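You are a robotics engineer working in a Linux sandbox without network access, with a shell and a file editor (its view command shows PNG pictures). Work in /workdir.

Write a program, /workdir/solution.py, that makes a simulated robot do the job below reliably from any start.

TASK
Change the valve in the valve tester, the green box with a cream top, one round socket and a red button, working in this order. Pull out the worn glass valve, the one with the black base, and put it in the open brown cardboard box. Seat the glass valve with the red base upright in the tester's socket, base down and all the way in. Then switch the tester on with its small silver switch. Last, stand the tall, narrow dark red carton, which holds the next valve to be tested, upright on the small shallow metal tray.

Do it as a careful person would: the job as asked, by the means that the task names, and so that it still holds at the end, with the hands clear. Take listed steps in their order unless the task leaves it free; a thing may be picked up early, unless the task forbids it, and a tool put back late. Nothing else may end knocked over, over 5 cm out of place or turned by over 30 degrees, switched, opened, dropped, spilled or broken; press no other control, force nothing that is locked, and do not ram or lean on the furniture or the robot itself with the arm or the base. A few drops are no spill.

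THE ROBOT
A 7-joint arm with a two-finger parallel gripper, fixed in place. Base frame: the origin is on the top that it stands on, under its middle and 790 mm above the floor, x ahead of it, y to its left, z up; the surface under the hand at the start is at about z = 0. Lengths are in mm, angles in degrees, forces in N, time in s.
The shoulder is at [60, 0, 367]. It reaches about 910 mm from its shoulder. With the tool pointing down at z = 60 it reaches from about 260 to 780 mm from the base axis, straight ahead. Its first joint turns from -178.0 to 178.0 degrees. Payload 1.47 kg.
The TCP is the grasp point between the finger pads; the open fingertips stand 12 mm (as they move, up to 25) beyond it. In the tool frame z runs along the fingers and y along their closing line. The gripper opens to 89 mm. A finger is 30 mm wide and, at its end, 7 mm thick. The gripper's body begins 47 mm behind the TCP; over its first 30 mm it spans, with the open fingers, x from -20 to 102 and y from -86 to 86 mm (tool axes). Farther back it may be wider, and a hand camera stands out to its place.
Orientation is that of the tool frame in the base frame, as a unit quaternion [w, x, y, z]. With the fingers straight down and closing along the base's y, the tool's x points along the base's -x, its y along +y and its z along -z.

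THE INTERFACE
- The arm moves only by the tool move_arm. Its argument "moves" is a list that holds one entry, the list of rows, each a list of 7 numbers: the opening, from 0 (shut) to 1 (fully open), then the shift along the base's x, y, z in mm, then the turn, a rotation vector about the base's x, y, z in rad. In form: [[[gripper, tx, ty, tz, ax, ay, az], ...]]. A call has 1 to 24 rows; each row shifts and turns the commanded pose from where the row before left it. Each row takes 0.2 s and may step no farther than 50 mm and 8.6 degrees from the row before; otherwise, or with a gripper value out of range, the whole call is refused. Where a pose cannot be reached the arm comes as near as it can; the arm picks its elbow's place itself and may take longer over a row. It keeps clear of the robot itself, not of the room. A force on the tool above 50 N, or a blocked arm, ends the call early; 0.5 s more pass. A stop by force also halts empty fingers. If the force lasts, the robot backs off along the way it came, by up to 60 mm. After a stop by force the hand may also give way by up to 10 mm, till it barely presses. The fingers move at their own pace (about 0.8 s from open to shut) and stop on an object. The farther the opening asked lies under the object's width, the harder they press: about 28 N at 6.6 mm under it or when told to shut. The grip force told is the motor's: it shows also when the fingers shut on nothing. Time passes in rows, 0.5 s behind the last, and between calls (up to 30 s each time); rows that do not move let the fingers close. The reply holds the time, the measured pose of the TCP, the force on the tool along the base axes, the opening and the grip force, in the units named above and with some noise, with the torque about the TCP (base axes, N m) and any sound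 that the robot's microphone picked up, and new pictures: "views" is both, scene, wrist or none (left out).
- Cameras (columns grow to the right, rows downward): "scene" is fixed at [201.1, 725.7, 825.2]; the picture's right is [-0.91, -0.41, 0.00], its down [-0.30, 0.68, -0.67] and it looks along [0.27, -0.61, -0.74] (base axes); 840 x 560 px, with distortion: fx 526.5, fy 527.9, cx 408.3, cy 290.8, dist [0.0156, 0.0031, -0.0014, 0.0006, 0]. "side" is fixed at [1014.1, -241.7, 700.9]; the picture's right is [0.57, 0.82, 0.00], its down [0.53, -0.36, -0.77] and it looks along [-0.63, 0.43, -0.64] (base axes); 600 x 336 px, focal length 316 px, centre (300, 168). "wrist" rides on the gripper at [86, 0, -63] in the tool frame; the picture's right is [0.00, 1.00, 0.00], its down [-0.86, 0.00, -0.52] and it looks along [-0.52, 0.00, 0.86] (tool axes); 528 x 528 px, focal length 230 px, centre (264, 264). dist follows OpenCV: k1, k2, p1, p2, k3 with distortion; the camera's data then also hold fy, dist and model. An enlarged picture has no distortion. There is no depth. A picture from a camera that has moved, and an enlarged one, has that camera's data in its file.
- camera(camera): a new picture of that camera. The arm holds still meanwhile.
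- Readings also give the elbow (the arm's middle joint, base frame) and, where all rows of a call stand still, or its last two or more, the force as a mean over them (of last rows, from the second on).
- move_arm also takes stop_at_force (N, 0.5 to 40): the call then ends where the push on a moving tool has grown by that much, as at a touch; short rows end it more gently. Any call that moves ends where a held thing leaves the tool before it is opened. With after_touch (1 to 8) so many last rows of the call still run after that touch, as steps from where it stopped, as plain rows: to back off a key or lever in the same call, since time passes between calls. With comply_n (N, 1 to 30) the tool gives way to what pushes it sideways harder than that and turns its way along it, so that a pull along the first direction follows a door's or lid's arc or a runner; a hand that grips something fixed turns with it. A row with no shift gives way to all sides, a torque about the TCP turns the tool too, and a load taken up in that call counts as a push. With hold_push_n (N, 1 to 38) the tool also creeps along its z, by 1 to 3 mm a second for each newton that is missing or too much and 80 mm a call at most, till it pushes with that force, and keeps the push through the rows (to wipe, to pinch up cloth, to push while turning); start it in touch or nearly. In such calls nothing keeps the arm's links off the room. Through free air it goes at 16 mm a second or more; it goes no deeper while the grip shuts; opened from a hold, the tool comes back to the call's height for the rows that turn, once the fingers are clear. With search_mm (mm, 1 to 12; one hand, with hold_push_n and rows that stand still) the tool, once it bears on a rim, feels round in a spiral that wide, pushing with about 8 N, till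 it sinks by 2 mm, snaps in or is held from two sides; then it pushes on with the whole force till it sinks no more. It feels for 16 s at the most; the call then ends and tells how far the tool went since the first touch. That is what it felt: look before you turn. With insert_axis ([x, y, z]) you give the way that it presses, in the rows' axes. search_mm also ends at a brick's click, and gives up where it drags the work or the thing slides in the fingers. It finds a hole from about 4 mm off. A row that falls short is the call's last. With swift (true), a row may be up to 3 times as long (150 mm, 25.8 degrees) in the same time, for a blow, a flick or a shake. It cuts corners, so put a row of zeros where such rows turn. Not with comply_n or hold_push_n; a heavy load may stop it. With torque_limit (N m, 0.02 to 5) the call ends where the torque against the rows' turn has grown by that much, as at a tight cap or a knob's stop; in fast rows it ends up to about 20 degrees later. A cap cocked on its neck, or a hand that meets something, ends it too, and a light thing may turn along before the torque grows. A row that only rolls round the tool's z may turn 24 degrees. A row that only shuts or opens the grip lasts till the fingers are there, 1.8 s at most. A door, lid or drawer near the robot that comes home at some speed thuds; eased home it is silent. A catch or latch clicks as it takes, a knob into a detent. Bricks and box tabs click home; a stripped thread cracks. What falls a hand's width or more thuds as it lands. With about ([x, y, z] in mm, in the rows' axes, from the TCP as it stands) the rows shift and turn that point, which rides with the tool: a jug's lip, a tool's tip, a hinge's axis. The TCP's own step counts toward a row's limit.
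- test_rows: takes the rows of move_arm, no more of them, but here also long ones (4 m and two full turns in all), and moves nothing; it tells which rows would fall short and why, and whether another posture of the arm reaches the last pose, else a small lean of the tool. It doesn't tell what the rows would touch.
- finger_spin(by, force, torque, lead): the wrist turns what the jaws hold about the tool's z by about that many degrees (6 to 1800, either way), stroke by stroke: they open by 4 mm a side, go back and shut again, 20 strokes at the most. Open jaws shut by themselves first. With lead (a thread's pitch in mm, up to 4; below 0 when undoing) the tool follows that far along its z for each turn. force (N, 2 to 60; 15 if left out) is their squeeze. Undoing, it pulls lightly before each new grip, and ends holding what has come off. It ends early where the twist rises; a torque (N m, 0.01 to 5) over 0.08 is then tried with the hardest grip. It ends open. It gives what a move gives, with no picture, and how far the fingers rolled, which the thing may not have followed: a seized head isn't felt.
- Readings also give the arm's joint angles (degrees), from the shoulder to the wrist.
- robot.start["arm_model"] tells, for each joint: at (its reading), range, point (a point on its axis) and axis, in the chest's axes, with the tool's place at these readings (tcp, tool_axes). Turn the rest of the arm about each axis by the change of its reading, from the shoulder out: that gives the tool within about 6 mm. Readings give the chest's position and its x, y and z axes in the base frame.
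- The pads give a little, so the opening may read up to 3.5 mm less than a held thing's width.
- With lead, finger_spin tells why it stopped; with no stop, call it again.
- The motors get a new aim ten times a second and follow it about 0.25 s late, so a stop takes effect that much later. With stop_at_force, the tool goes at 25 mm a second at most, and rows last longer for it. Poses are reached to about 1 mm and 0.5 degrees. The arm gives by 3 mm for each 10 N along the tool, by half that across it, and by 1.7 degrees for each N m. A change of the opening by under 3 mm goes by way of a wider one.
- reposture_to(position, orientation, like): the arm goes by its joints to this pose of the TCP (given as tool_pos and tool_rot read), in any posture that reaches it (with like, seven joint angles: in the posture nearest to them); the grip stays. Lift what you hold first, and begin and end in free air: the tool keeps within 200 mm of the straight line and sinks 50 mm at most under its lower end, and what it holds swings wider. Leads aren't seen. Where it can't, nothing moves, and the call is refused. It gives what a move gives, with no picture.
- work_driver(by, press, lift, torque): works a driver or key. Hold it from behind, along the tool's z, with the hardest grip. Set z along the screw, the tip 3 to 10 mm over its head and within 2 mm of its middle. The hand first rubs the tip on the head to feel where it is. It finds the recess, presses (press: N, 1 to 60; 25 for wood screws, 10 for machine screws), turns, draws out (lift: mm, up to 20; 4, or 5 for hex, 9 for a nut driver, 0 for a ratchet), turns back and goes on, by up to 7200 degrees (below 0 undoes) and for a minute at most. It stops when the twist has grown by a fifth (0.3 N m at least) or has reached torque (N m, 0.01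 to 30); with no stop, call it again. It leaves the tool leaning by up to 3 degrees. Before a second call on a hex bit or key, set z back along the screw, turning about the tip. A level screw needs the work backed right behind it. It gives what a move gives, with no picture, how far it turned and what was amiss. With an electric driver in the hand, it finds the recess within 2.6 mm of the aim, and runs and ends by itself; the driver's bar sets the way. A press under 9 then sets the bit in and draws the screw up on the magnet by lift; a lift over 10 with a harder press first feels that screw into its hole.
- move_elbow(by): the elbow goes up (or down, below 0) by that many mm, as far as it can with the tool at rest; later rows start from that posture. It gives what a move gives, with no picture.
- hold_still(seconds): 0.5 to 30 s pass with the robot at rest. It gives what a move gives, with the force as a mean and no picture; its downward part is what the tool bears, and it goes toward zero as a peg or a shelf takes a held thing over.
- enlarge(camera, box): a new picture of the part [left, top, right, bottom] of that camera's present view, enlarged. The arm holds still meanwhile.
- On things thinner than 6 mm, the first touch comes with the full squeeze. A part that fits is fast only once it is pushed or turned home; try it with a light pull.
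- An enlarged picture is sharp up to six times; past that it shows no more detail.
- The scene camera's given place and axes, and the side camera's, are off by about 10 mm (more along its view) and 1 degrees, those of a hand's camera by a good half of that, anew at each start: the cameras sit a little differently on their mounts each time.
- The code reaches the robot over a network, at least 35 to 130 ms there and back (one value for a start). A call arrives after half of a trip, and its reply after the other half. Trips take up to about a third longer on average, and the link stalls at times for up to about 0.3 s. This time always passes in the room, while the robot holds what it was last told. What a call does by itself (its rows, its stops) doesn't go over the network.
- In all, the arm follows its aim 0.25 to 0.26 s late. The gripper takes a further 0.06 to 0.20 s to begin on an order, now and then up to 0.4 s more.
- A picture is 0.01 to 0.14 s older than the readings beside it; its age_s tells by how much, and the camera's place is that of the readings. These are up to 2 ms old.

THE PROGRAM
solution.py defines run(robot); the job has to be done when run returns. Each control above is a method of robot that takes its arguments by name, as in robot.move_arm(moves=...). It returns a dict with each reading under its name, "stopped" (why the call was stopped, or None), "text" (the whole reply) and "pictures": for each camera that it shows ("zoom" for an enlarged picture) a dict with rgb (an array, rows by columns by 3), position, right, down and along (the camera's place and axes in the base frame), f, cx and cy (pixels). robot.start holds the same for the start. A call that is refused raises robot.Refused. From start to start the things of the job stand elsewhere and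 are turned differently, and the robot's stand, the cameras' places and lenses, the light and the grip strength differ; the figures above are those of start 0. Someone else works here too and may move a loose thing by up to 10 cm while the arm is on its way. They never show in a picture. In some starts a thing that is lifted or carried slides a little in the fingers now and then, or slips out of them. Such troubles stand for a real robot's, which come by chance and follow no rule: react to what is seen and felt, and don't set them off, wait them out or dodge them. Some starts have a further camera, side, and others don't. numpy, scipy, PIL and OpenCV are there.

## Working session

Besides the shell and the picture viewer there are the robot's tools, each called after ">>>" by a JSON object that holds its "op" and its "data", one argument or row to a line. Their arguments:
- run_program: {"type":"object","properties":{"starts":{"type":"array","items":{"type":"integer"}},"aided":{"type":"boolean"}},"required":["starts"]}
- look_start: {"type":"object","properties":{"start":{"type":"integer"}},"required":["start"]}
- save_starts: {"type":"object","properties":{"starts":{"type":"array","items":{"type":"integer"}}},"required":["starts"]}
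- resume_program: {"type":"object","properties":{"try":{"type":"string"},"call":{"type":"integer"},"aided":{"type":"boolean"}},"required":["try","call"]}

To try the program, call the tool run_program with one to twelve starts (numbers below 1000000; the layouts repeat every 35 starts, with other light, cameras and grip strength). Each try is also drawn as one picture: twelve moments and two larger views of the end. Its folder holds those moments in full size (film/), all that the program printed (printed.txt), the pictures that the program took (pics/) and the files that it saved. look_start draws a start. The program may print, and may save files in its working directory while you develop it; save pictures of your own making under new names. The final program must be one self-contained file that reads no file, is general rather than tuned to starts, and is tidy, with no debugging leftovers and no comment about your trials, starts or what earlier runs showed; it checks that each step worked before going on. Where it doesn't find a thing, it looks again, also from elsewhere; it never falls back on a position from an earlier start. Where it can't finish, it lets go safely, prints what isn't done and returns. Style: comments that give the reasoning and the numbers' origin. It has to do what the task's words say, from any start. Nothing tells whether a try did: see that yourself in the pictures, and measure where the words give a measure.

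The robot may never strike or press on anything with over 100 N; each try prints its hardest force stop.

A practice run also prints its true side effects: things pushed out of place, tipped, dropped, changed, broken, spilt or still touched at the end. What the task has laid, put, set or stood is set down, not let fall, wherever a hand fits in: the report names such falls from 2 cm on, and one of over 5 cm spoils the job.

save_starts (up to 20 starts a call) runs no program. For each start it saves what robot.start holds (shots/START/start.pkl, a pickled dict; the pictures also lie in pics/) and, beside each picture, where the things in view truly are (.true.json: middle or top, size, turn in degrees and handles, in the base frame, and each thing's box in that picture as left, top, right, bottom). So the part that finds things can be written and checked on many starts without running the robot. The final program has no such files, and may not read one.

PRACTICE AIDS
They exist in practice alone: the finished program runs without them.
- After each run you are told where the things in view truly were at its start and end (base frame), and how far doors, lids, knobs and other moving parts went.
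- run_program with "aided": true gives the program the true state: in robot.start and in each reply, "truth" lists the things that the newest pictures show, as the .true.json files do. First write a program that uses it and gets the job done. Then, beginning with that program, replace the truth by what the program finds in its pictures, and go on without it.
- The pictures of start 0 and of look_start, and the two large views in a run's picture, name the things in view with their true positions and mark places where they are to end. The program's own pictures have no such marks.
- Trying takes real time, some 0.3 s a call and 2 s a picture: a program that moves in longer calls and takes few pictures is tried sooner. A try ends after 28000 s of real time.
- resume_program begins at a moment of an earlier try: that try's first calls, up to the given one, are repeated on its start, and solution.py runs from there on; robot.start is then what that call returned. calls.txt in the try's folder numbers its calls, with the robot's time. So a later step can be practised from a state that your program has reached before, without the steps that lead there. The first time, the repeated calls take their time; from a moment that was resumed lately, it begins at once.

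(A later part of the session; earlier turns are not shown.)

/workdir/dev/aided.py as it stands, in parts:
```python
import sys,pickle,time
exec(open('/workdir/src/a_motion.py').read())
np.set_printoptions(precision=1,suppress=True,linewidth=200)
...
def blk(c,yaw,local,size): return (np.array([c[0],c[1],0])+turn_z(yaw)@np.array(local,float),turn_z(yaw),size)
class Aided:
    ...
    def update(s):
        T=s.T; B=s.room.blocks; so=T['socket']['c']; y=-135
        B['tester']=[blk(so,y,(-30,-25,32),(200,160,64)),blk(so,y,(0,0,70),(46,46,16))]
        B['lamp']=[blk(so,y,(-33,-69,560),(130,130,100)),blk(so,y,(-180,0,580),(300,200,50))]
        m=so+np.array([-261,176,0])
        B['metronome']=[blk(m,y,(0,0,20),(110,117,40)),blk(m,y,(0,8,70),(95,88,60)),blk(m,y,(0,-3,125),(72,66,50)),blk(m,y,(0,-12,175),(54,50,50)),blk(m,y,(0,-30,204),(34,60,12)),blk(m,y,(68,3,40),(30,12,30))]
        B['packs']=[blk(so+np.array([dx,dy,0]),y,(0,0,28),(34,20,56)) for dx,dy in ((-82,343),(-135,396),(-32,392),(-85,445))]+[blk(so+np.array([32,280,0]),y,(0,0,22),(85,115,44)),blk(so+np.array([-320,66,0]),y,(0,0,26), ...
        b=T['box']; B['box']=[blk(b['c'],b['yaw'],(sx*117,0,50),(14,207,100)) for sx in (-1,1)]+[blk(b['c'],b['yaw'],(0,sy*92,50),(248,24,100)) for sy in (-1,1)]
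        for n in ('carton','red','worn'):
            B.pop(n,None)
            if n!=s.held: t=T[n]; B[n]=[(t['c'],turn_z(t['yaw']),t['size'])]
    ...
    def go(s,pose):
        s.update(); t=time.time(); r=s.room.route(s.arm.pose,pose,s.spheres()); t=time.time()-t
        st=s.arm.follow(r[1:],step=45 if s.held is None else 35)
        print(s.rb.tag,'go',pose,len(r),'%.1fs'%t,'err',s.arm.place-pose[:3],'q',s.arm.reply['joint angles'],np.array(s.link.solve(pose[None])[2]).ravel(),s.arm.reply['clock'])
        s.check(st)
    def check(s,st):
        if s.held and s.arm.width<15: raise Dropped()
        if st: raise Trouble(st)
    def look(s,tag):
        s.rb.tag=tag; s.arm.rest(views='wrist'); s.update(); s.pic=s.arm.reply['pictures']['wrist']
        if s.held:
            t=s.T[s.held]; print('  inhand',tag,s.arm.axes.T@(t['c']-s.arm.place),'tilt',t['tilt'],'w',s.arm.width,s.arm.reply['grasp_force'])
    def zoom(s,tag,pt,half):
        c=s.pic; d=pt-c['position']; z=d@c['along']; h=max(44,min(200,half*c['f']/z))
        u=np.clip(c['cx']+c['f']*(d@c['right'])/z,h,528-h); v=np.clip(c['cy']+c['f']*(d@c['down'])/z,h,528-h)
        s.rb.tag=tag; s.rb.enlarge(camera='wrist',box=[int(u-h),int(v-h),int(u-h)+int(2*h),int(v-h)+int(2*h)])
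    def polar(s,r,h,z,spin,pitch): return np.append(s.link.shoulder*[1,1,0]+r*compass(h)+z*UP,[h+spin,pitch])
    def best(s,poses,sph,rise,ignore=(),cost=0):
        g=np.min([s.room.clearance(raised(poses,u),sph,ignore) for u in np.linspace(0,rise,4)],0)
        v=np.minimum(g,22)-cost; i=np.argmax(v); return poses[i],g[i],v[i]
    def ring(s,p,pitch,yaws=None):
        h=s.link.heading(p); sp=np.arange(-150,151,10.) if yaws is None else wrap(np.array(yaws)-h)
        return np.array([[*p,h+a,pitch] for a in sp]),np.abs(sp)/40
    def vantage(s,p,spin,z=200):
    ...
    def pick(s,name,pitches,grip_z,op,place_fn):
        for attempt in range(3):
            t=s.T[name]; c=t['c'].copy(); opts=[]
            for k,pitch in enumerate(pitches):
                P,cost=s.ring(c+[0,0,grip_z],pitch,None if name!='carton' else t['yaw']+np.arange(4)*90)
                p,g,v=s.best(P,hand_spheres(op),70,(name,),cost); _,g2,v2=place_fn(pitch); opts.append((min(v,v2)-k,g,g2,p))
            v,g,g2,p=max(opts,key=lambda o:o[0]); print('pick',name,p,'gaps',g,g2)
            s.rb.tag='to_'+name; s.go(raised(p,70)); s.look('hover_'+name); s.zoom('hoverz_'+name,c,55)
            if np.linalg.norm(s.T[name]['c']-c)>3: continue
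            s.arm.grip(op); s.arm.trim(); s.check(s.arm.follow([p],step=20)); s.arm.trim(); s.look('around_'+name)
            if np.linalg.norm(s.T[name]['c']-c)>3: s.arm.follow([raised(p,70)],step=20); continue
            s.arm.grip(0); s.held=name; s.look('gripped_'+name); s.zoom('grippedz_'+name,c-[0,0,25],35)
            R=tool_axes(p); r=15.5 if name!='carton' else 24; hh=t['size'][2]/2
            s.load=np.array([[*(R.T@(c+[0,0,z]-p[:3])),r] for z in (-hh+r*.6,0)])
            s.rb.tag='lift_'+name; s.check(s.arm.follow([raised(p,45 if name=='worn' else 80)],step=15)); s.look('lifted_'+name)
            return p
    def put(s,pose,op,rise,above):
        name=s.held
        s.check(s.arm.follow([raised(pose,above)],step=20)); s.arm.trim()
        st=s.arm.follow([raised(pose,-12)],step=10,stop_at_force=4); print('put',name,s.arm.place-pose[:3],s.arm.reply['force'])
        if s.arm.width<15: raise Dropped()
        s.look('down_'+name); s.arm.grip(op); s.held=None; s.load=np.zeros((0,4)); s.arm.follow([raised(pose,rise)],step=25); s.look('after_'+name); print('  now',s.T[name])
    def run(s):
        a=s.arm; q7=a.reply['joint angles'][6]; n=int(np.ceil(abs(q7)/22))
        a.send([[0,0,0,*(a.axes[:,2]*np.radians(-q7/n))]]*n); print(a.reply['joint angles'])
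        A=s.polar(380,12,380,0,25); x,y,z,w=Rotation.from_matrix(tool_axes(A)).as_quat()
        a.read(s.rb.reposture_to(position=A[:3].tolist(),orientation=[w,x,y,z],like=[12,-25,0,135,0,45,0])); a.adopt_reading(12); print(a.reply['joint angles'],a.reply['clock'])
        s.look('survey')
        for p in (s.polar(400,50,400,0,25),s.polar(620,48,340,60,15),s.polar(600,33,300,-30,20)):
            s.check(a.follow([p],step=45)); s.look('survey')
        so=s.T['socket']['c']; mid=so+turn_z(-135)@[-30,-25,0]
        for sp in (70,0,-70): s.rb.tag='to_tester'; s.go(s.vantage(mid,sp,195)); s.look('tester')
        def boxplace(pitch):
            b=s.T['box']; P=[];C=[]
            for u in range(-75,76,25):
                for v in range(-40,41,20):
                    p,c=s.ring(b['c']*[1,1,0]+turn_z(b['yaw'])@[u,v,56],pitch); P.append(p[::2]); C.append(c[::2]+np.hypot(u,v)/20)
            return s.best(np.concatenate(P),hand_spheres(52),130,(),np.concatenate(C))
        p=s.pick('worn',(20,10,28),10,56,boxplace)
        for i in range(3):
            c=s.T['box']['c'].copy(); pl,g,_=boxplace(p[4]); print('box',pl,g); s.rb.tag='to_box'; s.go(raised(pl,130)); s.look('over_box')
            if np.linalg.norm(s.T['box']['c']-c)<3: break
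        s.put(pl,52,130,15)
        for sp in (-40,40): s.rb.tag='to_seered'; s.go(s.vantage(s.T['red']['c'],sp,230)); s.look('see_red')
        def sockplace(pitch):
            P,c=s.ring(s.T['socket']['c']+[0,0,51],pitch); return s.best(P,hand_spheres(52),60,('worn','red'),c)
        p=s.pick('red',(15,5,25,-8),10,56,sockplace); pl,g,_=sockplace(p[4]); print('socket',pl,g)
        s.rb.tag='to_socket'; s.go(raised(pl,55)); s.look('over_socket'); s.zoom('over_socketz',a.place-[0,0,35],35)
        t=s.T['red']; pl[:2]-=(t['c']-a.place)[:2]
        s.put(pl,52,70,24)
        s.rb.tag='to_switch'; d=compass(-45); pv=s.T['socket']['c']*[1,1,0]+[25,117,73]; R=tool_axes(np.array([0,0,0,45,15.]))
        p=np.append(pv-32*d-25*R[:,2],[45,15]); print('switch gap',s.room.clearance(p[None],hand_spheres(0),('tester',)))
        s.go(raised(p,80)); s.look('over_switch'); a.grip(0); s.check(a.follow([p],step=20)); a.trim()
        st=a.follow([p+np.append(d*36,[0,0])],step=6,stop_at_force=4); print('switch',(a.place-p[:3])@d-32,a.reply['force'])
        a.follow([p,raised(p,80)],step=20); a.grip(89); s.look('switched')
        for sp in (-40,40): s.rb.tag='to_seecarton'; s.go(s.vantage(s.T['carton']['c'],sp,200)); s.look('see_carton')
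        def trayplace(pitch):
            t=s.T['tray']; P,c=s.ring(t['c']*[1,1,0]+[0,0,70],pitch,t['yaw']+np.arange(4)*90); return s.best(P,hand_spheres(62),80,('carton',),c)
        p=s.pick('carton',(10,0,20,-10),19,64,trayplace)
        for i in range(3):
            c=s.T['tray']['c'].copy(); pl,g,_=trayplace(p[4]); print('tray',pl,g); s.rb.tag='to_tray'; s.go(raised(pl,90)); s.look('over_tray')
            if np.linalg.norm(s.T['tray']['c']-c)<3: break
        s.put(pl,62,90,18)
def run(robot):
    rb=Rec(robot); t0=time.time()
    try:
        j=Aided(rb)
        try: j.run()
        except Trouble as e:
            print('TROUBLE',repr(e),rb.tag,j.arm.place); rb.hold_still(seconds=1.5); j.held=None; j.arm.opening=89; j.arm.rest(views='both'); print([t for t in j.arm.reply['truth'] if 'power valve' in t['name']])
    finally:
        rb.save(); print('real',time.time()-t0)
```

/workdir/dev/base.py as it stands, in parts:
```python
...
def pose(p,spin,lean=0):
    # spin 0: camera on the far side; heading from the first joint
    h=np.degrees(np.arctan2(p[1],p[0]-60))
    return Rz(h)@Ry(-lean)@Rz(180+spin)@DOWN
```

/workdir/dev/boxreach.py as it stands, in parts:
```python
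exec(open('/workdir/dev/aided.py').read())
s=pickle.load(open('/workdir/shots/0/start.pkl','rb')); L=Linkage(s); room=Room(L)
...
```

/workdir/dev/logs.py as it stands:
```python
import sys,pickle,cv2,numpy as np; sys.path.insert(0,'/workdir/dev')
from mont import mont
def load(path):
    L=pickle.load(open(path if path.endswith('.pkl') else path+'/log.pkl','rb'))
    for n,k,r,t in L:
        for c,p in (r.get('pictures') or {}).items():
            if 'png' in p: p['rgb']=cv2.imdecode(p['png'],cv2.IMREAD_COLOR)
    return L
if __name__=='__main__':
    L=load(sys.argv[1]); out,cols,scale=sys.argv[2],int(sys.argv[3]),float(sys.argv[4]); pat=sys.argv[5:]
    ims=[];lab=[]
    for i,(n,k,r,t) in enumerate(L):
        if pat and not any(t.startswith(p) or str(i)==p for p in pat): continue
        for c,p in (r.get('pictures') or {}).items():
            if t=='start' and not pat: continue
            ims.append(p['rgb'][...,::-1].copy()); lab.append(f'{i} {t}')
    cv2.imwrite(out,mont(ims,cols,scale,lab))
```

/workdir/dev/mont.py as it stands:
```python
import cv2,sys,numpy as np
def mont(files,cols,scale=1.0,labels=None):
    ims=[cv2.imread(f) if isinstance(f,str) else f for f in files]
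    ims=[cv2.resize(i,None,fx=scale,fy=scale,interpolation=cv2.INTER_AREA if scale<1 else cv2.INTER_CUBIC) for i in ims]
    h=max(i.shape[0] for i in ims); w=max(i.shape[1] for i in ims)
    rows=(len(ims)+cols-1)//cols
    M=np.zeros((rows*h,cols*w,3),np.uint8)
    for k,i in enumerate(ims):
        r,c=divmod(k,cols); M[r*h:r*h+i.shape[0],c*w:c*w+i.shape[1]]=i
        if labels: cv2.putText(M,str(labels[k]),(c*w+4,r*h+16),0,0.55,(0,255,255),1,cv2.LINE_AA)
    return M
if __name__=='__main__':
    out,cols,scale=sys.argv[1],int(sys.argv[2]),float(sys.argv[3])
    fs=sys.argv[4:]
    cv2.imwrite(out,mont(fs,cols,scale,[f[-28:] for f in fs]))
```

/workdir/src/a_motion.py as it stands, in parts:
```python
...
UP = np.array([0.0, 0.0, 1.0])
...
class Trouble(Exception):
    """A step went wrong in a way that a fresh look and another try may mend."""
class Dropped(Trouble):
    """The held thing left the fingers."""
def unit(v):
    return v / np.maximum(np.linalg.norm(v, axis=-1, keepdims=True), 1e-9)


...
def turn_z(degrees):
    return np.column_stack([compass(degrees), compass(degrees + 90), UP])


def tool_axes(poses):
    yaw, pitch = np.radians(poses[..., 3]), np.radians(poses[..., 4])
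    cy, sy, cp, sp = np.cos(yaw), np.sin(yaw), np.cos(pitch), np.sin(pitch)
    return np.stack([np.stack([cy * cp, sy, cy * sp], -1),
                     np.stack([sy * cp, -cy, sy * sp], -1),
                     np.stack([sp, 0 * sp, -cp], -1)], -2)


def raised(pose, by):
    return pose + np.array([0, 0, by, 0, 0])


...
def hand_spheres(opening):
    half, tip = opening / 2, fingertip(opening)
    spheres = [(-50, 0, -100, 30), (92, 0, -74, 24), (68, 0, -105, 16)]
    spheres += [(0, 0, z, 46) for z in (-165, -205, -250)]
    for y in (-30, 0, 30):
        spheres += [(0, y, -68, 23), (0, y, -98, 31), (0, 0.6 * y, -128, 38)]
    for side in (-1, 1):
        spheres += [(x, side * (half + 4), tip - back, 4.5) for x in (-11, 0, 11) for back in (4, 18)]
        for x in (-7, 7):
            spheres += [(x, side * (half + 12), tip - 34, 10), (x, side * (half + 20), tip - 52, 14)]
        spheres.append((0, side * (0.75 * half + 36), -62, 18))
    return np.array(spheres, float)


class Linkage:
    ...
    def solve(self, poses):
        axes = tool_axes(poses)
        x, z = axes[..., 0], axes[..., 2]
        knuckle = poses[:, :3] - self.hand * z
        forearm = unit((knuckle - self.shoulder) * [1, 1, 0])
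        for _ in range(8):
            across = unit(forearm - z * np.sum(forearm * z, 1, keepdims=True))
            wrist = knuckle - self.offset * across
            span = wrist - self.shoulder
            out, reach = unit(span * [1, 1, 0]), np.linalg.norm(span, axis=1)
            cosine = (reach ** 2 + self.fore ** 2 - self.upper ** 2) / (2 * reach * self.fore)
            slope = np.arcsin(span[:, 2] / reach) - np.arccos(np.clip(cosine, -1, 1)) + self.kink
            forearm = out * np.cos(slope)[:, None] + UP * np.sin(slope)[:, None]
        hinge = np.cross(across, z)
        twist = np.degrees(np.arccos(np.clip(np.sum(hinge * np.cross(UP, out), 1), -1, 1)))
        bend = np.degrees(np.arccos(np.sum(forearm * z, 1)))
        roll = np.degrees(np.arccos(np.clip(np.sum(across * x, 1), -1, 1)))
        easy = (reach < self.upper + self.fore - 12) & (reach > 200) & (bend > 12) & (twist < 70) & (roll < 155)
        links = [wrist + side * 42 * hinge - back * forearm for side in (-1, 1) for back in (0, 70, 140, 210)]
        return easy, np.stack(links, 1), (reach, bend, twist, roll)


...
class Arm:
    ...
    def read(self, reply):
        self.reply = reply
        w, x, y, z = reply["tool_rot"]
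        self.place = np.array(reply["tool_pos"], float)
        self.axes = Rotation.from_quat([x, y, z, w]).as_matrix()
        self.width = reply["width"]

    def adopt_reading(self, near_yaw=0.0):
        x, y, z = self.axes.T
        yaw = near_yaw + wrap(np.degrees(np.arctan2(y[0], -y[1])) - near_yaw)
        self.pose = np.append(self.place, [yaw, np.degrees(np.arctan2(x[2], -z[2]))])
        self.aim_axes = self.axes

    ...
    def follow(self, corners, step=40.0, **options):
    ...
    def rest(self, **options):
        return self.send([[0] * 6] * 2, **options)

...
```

```bash
cd /workdir && python3 - <<'E'
s=open('src/a_motion.py').read()
s=s.replace("spheres = [(-50, 0, -100, 30), (92, 0, -74, 24), (68, 0, -105, 16)]","spheres = [(92, 0, -74, 24), (68, 0, -105, 16)]\n    spheres += [(-42, y, z, 16) for y in (-7, 7) for z in (-91, -109)]")
s=s.replace("""        forearm = unit((knuckle - self.shoulder) * [1, 1, 0])
        for _ in range(8):
            across = unit(forearm - z * np.sum(forearm * z, 1, keepdims=True))
""","""        forearm = unit((knuckle - self.shoulder) * [1, 1, 0])
        ahead = unit(np.cross(z, np.cross(forearm, UP)))
        ahead = unit(forearm - z * np.sum(forearm * z, 1, keepdims=True))
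        for _ in range(8):
            across = forearm - z * np.sum(forearm * z, 1, keepdims=True)
            across = unit(across * np.sign(np.sum(across * ahead, 1, keepdims=True)) + 0.05 * ahead)
""").replace("        ahead = unit(np.cross(z, np.cross(forearm, UP)))\n","")
s=s.replace("np.arccos(np.clip(cosine, -1, 1)) + self.kink","np.arccos(np.clip(cosine, -1, 1)) - self.kink")
s=s.replace("bend = np.degrees(np.arccos(np.sum(forearm * z, 1)))","bend = np.degrees(np.arctan2(np.sum(forearm * across, 1), np.sum(forearm * z, 1)))")
s=s.replace("(bend > 12) & (twist < 70)","(bend > -15) & (twist < 50)")
open('src/a_motion.py','w').write(s)
s=open('dev/aided.py').read()
a=s.index("        A=s.polar(380,12,380,0,25)"); b=s.index("        so=s.T['socket']['c']; mid=")
s=s[:a]+"""        A=s.polar(380,-6,350,0,25); x,y,z,w=Rotation.from_matrix(tool_axes(A)).as_quat()
        a.read(s.rb.reposture_to(position=A[:3].tolist(),orientation=[w,x,y,z],like=[-6,-25,0,135,0,45,0])); a.adopt_reading(0); print(a.reply['joint angles'],a.reply['clock'])
        s.look('survey')
        for p in [s.polar(380,h,350,0,25) for h in (6,18,30,42,54)]+[s.polar(490,56,340,0,25),s.polar(610,52,320,0,25),s.polar(600,40,320,0,25),s.polar(490,42,340,0,25),s.polar(490,29,340,0,25),s.polar(490,16,340,0,25)]:
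            s.check(a.follow([p],step=45)); s.look('survey')
"""+s[b:]
s=s.replace("""            for u in range(-75,76,25):
                for v in range(-40,41,20):
                    p,c=s.ring(b['c']*[1,1,0]+turn_z(b['yaw'])@[u,v,56],pitch); P.append(p[::2]); C.append(c[::2]+np.hypot(u,v)/20)
            return s.best(np.concatenate(P),hand_spheres(52),130,(),np.concatenate(C))
        p=s.pick('worn',(20,10,28),10,56,boxplace)""","""            for u in range(-78,79,13):
                for v in range(-48,49,12):
                    p,c=s.ring(b['c']*[1,1,0]+turn_z(b['yaw'])@[u,v,66],pitch); P.append(p[9:22:2]); C.append(c[9:22:2]+np.hypot(u,v)/20)
            return s.best(np.concatenate(P),hand_spheres(46),110,(),np.concatenate(C))
        p=s.pick('worn',(20,10,28,35),20,56,boxplace)""")
s=s.replace("s.go(raised(pl,130)); s.look('over_box')","s.go(raised(pl,110)); s.look('over_box')").replace("s.put(pl,52,130,15)","s.put(pl,46,110,15)")
s=s.replace("for sp in (-40,40): s.rb.tag='to_seered'; s.go(s.vantage(s.T['red']['c'],sp,230)); s.look('see_red')","for sp in (0,): s.rb.tag='to_seered'; s.go(s.vantage(s.T['red']['c'],sp,230)); s.look('see_red')")
s=s.replace("for sp in (-40,40): s.rb.tag='to_seecarton'","for sp in (0,): s.rb.tag='to_seecarton'")
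s=s.replace("st=a.follow([p+np.append(d*36,[0,0])],step=6,stop_at_force=4)","st=a.follow([p+np.append(d*24,[0,0])],step=4,stop_at_force=14)")
s=s.replace("s.look('gripped_'+name); s.zoom('grippedz_'+name,c-[0,0,25],35)","s.look('gripped_'+name)\n            if name=='red': s.zoom('grippedz_'+name,c-[0,0,25],35)")
s=s.replace("s.zoom('hoverz_'+name,c,55)","s.zoom('hoverz_'+name,c,55) if name!='carton' else 0")
s=s.replace("""j.arm.rest(views='both'); print([t for t in j.arm.reply['truth'] if 'power valve' in t['name']])""","""j.arm.rest(views='both'); print([t for t in j.arm.reply['truth'] if 'power valve' in t['name']])
            j.load=np.zeros((0,4)); here=j.arm.place*[1,1,0]; j.arm.follow([raised(j.arm.pose,max(0,190-j.arm.pose[2]))]); j.look('lost')
            for sp in (-50,50): j.go(j.vantage(here,sp,200)); j.look('lost')
            print([t for t in j.arm.reply['truth'] if 'power valve' in t['name']])""")
s=s.replace("print('pick',name,p,'gaps',g,g2)","print('pick',name,p,'gaps',g,g2)\n            if min(g,g2)<2: raise Trouble('no room')")
s=s.replace("        if st: raise Trouble(st)","        if st and 'left' in st: raise Dropped(st)\n        if st: raise Trouble(st)")
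open('dev/aided.py','w').write(s)
E
cat > dev/planchk.py <<'E'
import sys,json,pickle,glob
exec(open('/workdir/dev/aided.py').read())
for n in range(20):
    st=pickle.load(open(f'shots/{n}/start.pkl','rb')); tr=[]
    for f in sorted(glob.glob(f'shots/{n}/pics/*scene*.true.json')):
        j=json.load(open(f)); tr=j if isinstance(j,list) else j.get('things',j)
    st['truth']=tr
    class RB: start=st; hooks=[]; tag=''; log=[]
    s=Aided(RB); s.update(); out=[]
    def boxplace(pitch):
        b=s.T['box']; P=[];C=[]
        for u in range(-78,79,13):
            for v in range(-48,49,12):
                p,c=s.ring(b['c']*[1,1,0]+turn_z(b['yaw'])@[u,v,66],pitch); P.append(p[9:22:2]); C.append(c[9:22:2]+np.hypot(u,v)/20)
        return s.best(np.concatenate(P),hand_spheres(46),110,(),np.concatenate(C))
    def g(name,gz,op,pitch):
        t=s.T[name]; P,cost=s.ring(t['c']+[0,0,gz],pitch,None if name!='carton' else t['yaw']+np.arange(4)*90); return s.best(P,hand_spheres(op),70,(name,),cost)[1]
    print(n,'box',s.T['box']['c'][:2],[(p,round(boxplace(p)[1]),round(g('worn',20,56,p))) for p in (10,20,28,35)],'red',[round(g('red',10,56,p)) for p in (-8,5,15,25)],'carton',[round(g('carton',19,64,p)) for p in (-10,0,10,20)])
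E
python3 dev/planchk.py
```

```text
0 box [406. 449.] [(10, 32, 23), (20, 24, 22), (28, 22, 22), (35, -1000, 22)] red [22, 10, 8, 7] carton [27, 28, 25, 26]
1 box [430. 479.] [(10, 32, 23), (20, 24, 22), (28, 23, 22), (35, 12, 22)] red [25, 19, 19, -2] carton [45, 46, 37, 24]
2 box [354. 416.] [(10, 25, 14), (20, 24, 22), (28, 15, 22), (35, -1000, 22)] red [25, 27, 26, 25] carton [24, 16, 3, 5]
3 box [627. 653.] [(10, -1000, 23), (20, -1000, 22), (28, -3, 22), (35, -1, 22)] red [11, 10, 4, 4] carton [23, 10, 11, -16]
4 box [603. 615.] [(10, 1, 4), (20, 16, 26), (28, 13, 27), (35, 10, 29)] red [27, 28, 23, 22] carton [45, 46, 45, 44]
5 box [456. 472.] [(10, 23, 23), (20, 23, 22), (28, 20, 22), (35, 15, 22)] red [9, -4, -5, -5] carton [10, 12, 10, 8]
6 box [536. 537.] [(10, 31, 23), (20, 22, 22), (28, 22, 22), (35, 17, 22)] red [27, 28, 26, 26] carton [32, 35, 38, 39]
7 box [494. 497.] [(10, 23, 22), (20, 24, 22), (28, 22, 22), (35, 16, 22)] red [23, 26, 26, 23] carton [16, 18, 17, 17]
8 box [359. 411.] [(10, 31, 14), (20, 22, 22), (28, 5, 22), (35, -1000, 22)] red [27, 21, 23, 19] carton [44, 41, 36, 23]
9 box [390. 382.] [(10, 22, 23), (20, 23, 22), (28, 13, 22), (35, -1000, 22)] red [11, 9, 6, 0] carton [27, 28, 26, 29]
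10 box [359. 431.] [(10, 31, 23), (20, 22, 22), (28, 21, 22), (35, -1000, 22)] red [26, 20, 21, 17] carton [16, 19, 16, 14]
11 box [397. 440.] [(10, 26, 22), (20, 26, 22), (28, 22, 22), (35, -1000, 22)] red [10, 10, 12, 6] carton [15, 9, -7, -3]
12 box [395. 467.] [(10, 23, 23), (20, 23, 22), (28, 22, 22), (35, 6, 22)] red [27, 26, 25, 24] carton [25, 19, 5, 5]
13 box [425. 452.] [(10, 26, 23), (20, 23, 22), (28, 22, 22), (35, 6, 22)] red [27, 28, 24, 20] carton [30, 18, 1, -1]
14 box [503. 521.] [(10, 28, 22), (20, 23, 22), (28, 22, 22), (35, 18, 22)] red [24, 7, 1, 6] carton [33, 32, 37, 27]
15 box [357. 368.] [(10, 29, 23), (20, 30, 22), (28, -9, 22), (35, -1000, 22)] red [16, 23, 26, 14] carton [27, 25, 23, 9]
16 box [361. 321.] [(10, 27, 14), (20, 16, 22), (28, -1000, 22), (35, -1000, 22)] red [24, 6, 8, 6] carton [27, 10, -6, -10]
17 box [461. 409.] [(10, 22, 22), (20, 23, 21), (28, 21, 23), (35, 5, 25)] red [16, 14, 20, 10] carton [5, 17, 25, 21]
18 box [453. 504.] [(10, 23, 22), (20, 22, 22), (28, 20, 22), (35, 15, 22)] red [27, 28, 24, 26] carton [32, 34, 24, 24]
19 box [382. 464.] [(10, 22, 11), (20, 23, 25), (28, 14, 26), (35, -1000, 28)] red [27, 28, 23, 23] carton [17, 17, 12, 8]
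```

```bash
cd /workdir && python3 - <<'E'
import sys; sys.path.insert(0,'dev')
from logs import *
L=load('runs/006_start3'); L2=load('runs/006_start13')
ims=[]
for LL in (L,L2):
  for n,k,r,t in LL:
    if t in('over_box','down_worn') and r.get('pictures'): ims.append(r['pictures']['wrist']['rgb'][...,::-1].copy()); print(t,[x for x in r['truth'] if 'mailing' in x['name']], r['tool_pos'])
sc=cv2.imread('shots/3/pics/000_scene.png'); 
import glob; print(glob.glob('shots/3/pics/*'))
s=L[0][2]['pictures']; 
ims.append(cv2.resize(L2[0][2]['pictures']['scene']['rgb'][300:560,200:460,::-1],(528,528)))
cv2.imwrite('tmp/m1.png',mont(ims,4,0.9))
E
```

```text
over_box [{'name': 'mailing carton', 'centre': [627.0, 653.0, 50.0], 'size': [248.0, 207.0, 100.0], 'yaw': 163.0, 'tilt': 0, 'foot_top_z': [0.0, 100.0]}] [541.9, 637.4, 186.0]
over_box [{'name': 'mailing carton', 'centre': [606.0, 664.0, 50.0], 'size': [248.0, 207.0, 100.0], 'yaw': 158.0, 'tilt': 0, 'foot_top_z': [0.0, 100.0]}] [548.7, 645.1, 113.0]
over_box [{'name': 'mailing carton', 'centre': [425.0, 452.0, 50.0], 'size': [248.0, 207.0, 100.0], 'yaw': -175.0, 'tilt': 0, 'foot_top_z': [0.0, 100.0]}] [445.6, 477.1, 183.9]
down_worn [{'name': 'mailing carton', 'centre': [425.0, 452.0, 50.0], 'size': [248.0, 207.0, 100.0], 'yaw': -175.0, 'tilt': 0, 'foot_top_z': [0.0, 100.0]}] [448.5, 474.0, 57.4]
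['shots/3/pics/000_wrist.true.json', 'shots/3/pics/000_scene.png', 'shots/3/pics/000_side.true.json', 'shots/3/pics/000_wrist.json', 'shots/3/pics/000_scene.json', 'shots/3/pics/000_scene.true.json', 'shots/3/pics/000_wrist.png', 'shots/3/pics/000_side.json', 'shots/3/pics/000_side.png']
```

View /workdir/tmp/m1.png

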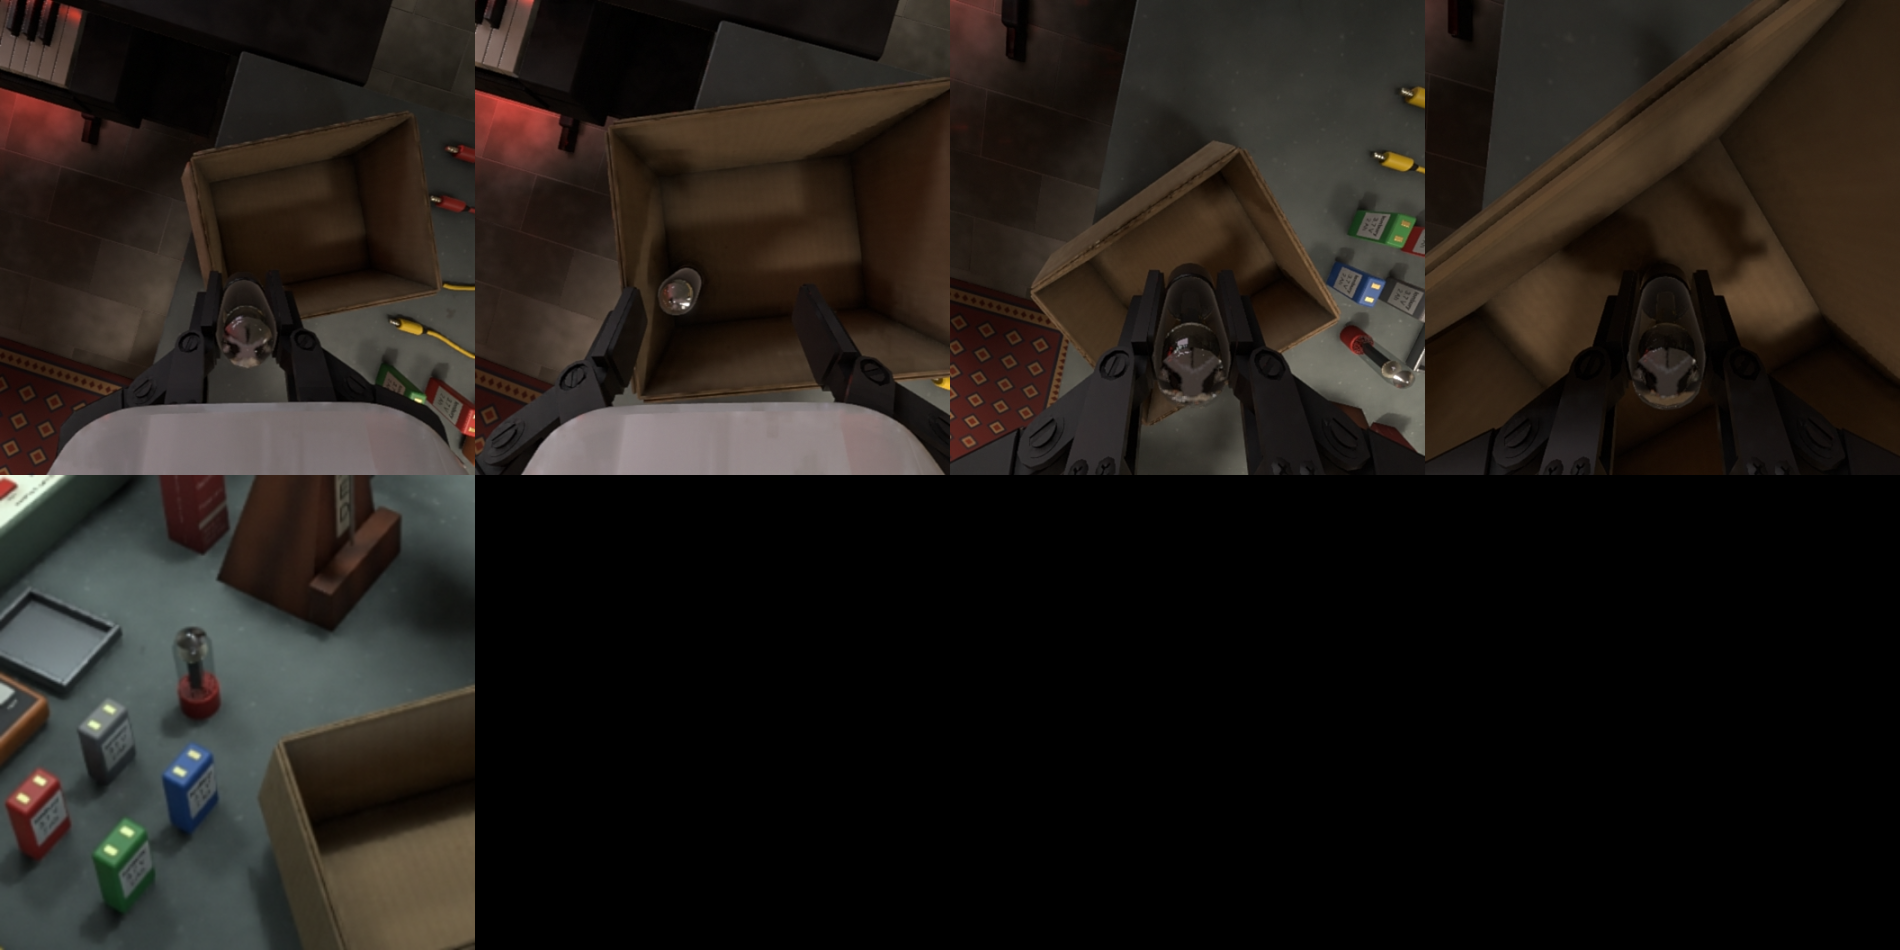

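```bash
cd /workdir && python3 - <<'E'
import pickle,numpy as np,cv2,sys; sys.path.insert(0,'dev')
from mont import mont
from scipy.spatial.transform import Rotation
np.set_printoptions(precision=3,suppress=True,linewidth=200)
ims=[]
for n in range(20):
    st=pickle.load(open(f'shots/{n}/start.pkl','rb')); p=st['pictures']['wrist']; w,x,y,z=st['tool_rot']; R=Rotation.from_quat([x,y,z,w]).as_matrix()
    print(n,R.T@(np.array(p['position'])-st['tool_pos']),R.T@p['along'],p['f'],p['cx'],p['cy'],p['rgb'].shape,list(st['pictures']),st['tool_pos'])
    ims.append(p['rgb'][264:,:,::-1].copy())
print(p.keys())
cv2.imwrite('tmp/m1.png',mont(ims,5,0.6,list(range(20))))
E
```

```text
0 [ 85.4   0.4 -63.6] [-0.516 -0.001  0.857] 230.2 264.0 264.0 (528, 528, 3) ['scene', 'wrist', 'side'] [420.0, -112.1, 385.8]
1 [ 85.4  -0.1 -63.7] [-0.517  0.001  0.856] 230.2 264.0 264.0 (528, 528, 3) ['scene', 'wrist', 'side'] [370.0, -183.3, 390.1]
2 [ 86.4  -1.1 -64. ] [-0.517  0.     0.856] 230.2 264.0 264.0 (528, 528, 3) ['scene', 'wrist', 'side'] [472.6, 248.9, 401.4]
3 [ 86.5   0.6 -63.4] [-0.517 -0.001  0.856] 230.2 264.0 264.0 (528, 528, 3) ['scene', 'wrist', 'side'] [443.5, 297.6, 341.7]
4 [ 85.7   0.7 -63.8] [-0.518  0.     0.855] 230.2 264.0 264.0 (528, 528, 3) ['scene', 'wrist', 'side'] [446.0, 124.2, 320.5]
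5 [ 86.501  -0.627 -63.8  ] [-0.517  0.     0.856] 230.2 264.0 264.0 (528, 528, 3) ['scene', 'wrist', 'side'] [366.1, 129.4, 318.4]
6 [ 86.873  -0.3   -63.774] [-0.516 -0.001  0.857] 230.2 264.0 264.0 (528, 528, 3) ['scene', 'wrist', 'side'] [419.0, 239.8, 363.1]
7 [ 85.8  -0.5 -63.9] [-0.517 -0.001  0.856] 230.2 264.0 264.0 (528, 528, 3) ['scene', 'wrist', 'side'] [197.0, 315.8, 328.8]
8 [ 86.   -0.7 -63.8] [-0.518  0.002  0.855] 230.2 264.0 264.0 (528, 528, 3) ['scene', 'wrist', 'side'] [313.7, 284.8, 322.8]
9 [ 86.6   0.5 -63.9] [-0.516  0.001  0.856] 230.2 264.0 264.0 (528, 528, 3) ['scene', 'wrist', 'side'] [390.2, -156.3, 348.9]
10 [ 86.7  -0.9 -63.7] [-0.517 -0.001  0.856] 230.2 264.0 264.0 (528, 528, 3) ['scene', 'wrist', 'side'] [416.4, -201.8, 386.9]
11 [ 85.399   0.371 -64.   ] [-0.517  0.     0.856] 230.2 264.0 264.0 (528, 528, 3) ['scene', 'wrist', 'side'] [246.6, 335.3, 412.4]
12 [ 87.1   0.  -63.8] [-0.517  0.002  0.856] 230.2 264.0 264.0 (528, 528, 3) ['scene', 'wrist', 'side'] [380.8, 374.6, 419.3]
13 [ 86.002  -0.828 -64.   ] [-0.517 -0.     0.856] 230.2 264.0 264.0 (528, 528, 3) ['scene', 'wrist', 'side'] [459.2, -59.1, 337.5]
14 [ 87.1     0.274 -63.6  ] [-0.517 -0.     0.856] 230.2 264.0 264.0 (528, 528, 3) ['scene', 'wrist', 'side'] [475.6, 242.7, 398.7]
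15 [ 87.399   0.775 -63.7  ] [-0.517  0.     0.856] 230.2 264.0 264.0 (528, 528, 3) ['scene', 'wrist', 'side'] [288.0, 391.2, 384.9]
16 [ 85.6  -0.3 -63.6] [-0.517  0.001  0.856] 230.2 264.0 264.0 (528, 528, 3) ['scene', 'wrist', 'side'] [409.6, -287.6, 356.2]
17 [ 86.6   0.8 -64.2] [-0.517  0.     0.856] 230.2 264.0 264.0 (528, 528, 3) ['scene', 'wrist', 'side'] [341.0, 391.1, 413.7]
18 [ 86.9   0.  -63.5] [-0.517  0.     0.856] 230.2 264.0 264.0 (528, 528, 3) ['scene', 'wrist', 'side'] [420.0, 226.6, 357.4]
19 [ 85.3  -0.6 -63.7] [-0.517 -0.001  0.856] 230.2 264.0 264.0 (528, 528, 3) ['scene', 'wrist', 'side'] [473.8, 246.5, 422.6]
dict_keys(['position', 'right', 'down', 'along', 'f', 'cx', 'cy', 'age_s', 'rgb'])
```

View /workdir/tmp/m1.png

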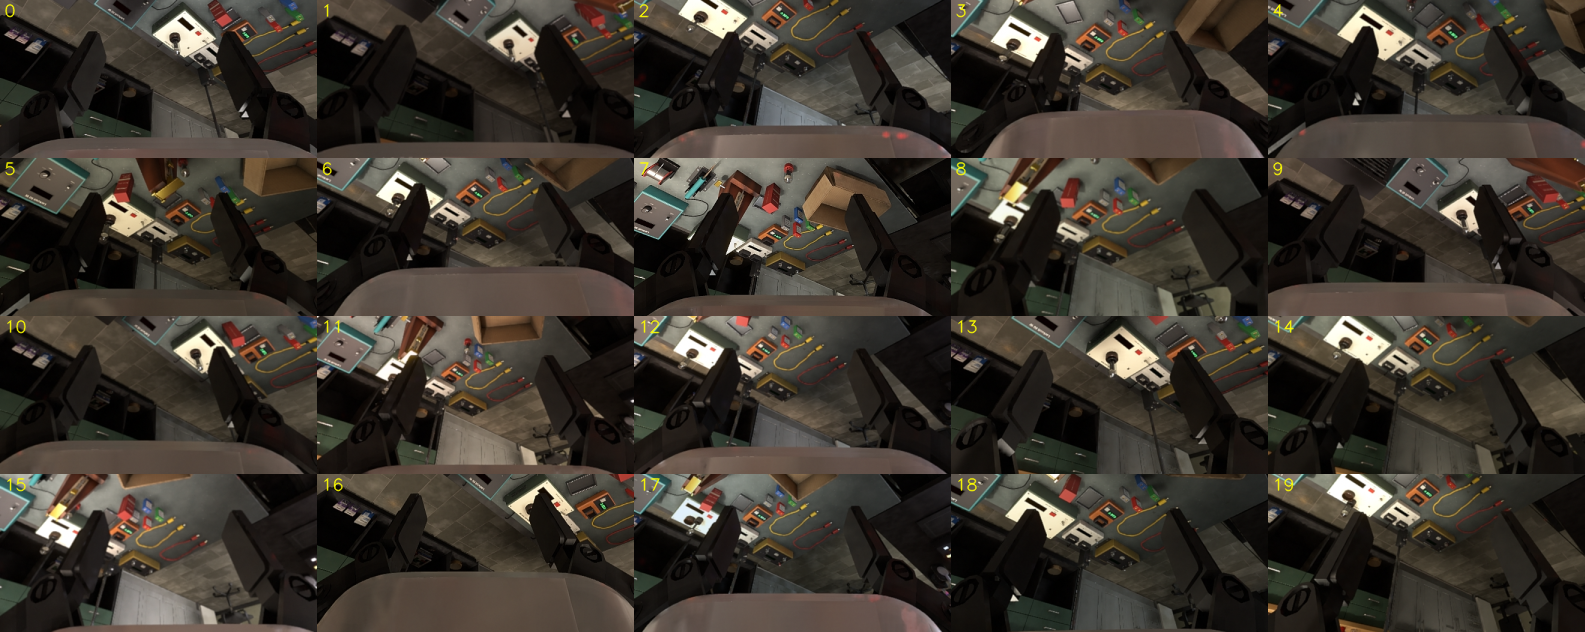

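```bash
cd /workdir && python3 - <<'E'
s=open('dev/aided.py').read()
s=s.replace("B['box']=[blk(b['c'],b['yaw'],(sx*117,0,50),(14,207,100)) for sx in (-1,1)]+[blk(b['c'],b['yaw'],(0,sy*92,50),(248,24,100)) for sy in (-1,1)]",
"B['box']=[blk(b['c'],b['yaw'],(sx*114,0,50),(10,180,100)) for sx in (-1,1)]+[blk(b['c'],b['yaw'],(0,sy*85,50),(238,10,100)) for sy in (-1,1)]+[blk(b['c'],b['yaw'],(sx*119,0,35),(10,180,70)) for sx in (-1,1)]+[blk(b['c'],b['yaw'],(0,sy*96,35),(238,16,70)) for sy in (-1,1)]")
s=s.replace("@[u,v,66],pitch)","@[u,v,70],pitch)").replace("s.pick('worn',(20,10,28,35),20,56,boxplace)","s.pick('worn',(20,10,28,35),24,56,boxplace)")
s=s.replace("(5,15,-8,25)","X").replace("s.pick('red',(15,5,25,-8),10,56","s.pick('red',(10,0,20,-10),12,54")
open('dev/aided.py','w').write(s)
s=open('src/a_motion.py').read()
s=s.replace("self.upper + self.fore - 12","self.upper + self.fore - 6")
open('src/a_motion.py','w').write(s)
s=open('dev/planchk.py').read()
s=s.replace("range(20)","(3,4)").replace("@[u,v,66]","@[u,v,70]").replace("(p,round(boxplace(p)[1]),","(p,boxplace(p)[:2],").replace("(10,20,28,35)","(20,28,35,40)")
open('dev/planchk3.py','w').write(s)
E
python3 dev/planchk3.py
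```

```text
3 box [627. 653.] [(20, (array([538.4, 629.9,  70. ,  52.8,  20. ]), np.float64(-14.606744358872449)), 22), (28, (array([563.2, 622.3,  70. ,  71. ,  28. ]), np.float64(-3.151904442542161)), 22), (35, (array([582.7, 641.5,  70. ,  50.8,  35. ]), np.float64(2.9994054697792336)), 22), (40, (array([582.7, 641.5,  70. ,  70.8,  40. ]), np.float64(1.7626730201866572)), 22)] red [11, 10, 4, 4] carton [23, 10, 11, -16]
4 box [603. 615.] [(20, (array([573.6, 589.4,  70. ,  48.9,  20. ]), np.float64(19.292202219014285)), 26), (28, (array([593.2, 606.5,  70. ,  48.7,  28. ]), np.float64(16.011563814015773)), 27), (35, (array([595.1, 624.1,  70. ,  69.4,  35. ]), np.float64(17.07035047627371)), 29), (40, (array([595.1, 624.1,  70. ,  69.4,  40. ]), np.float64(12.860456053051326)), 30)] red [27, 28, 23, 22] carton [45, 46, 45, 44]
```

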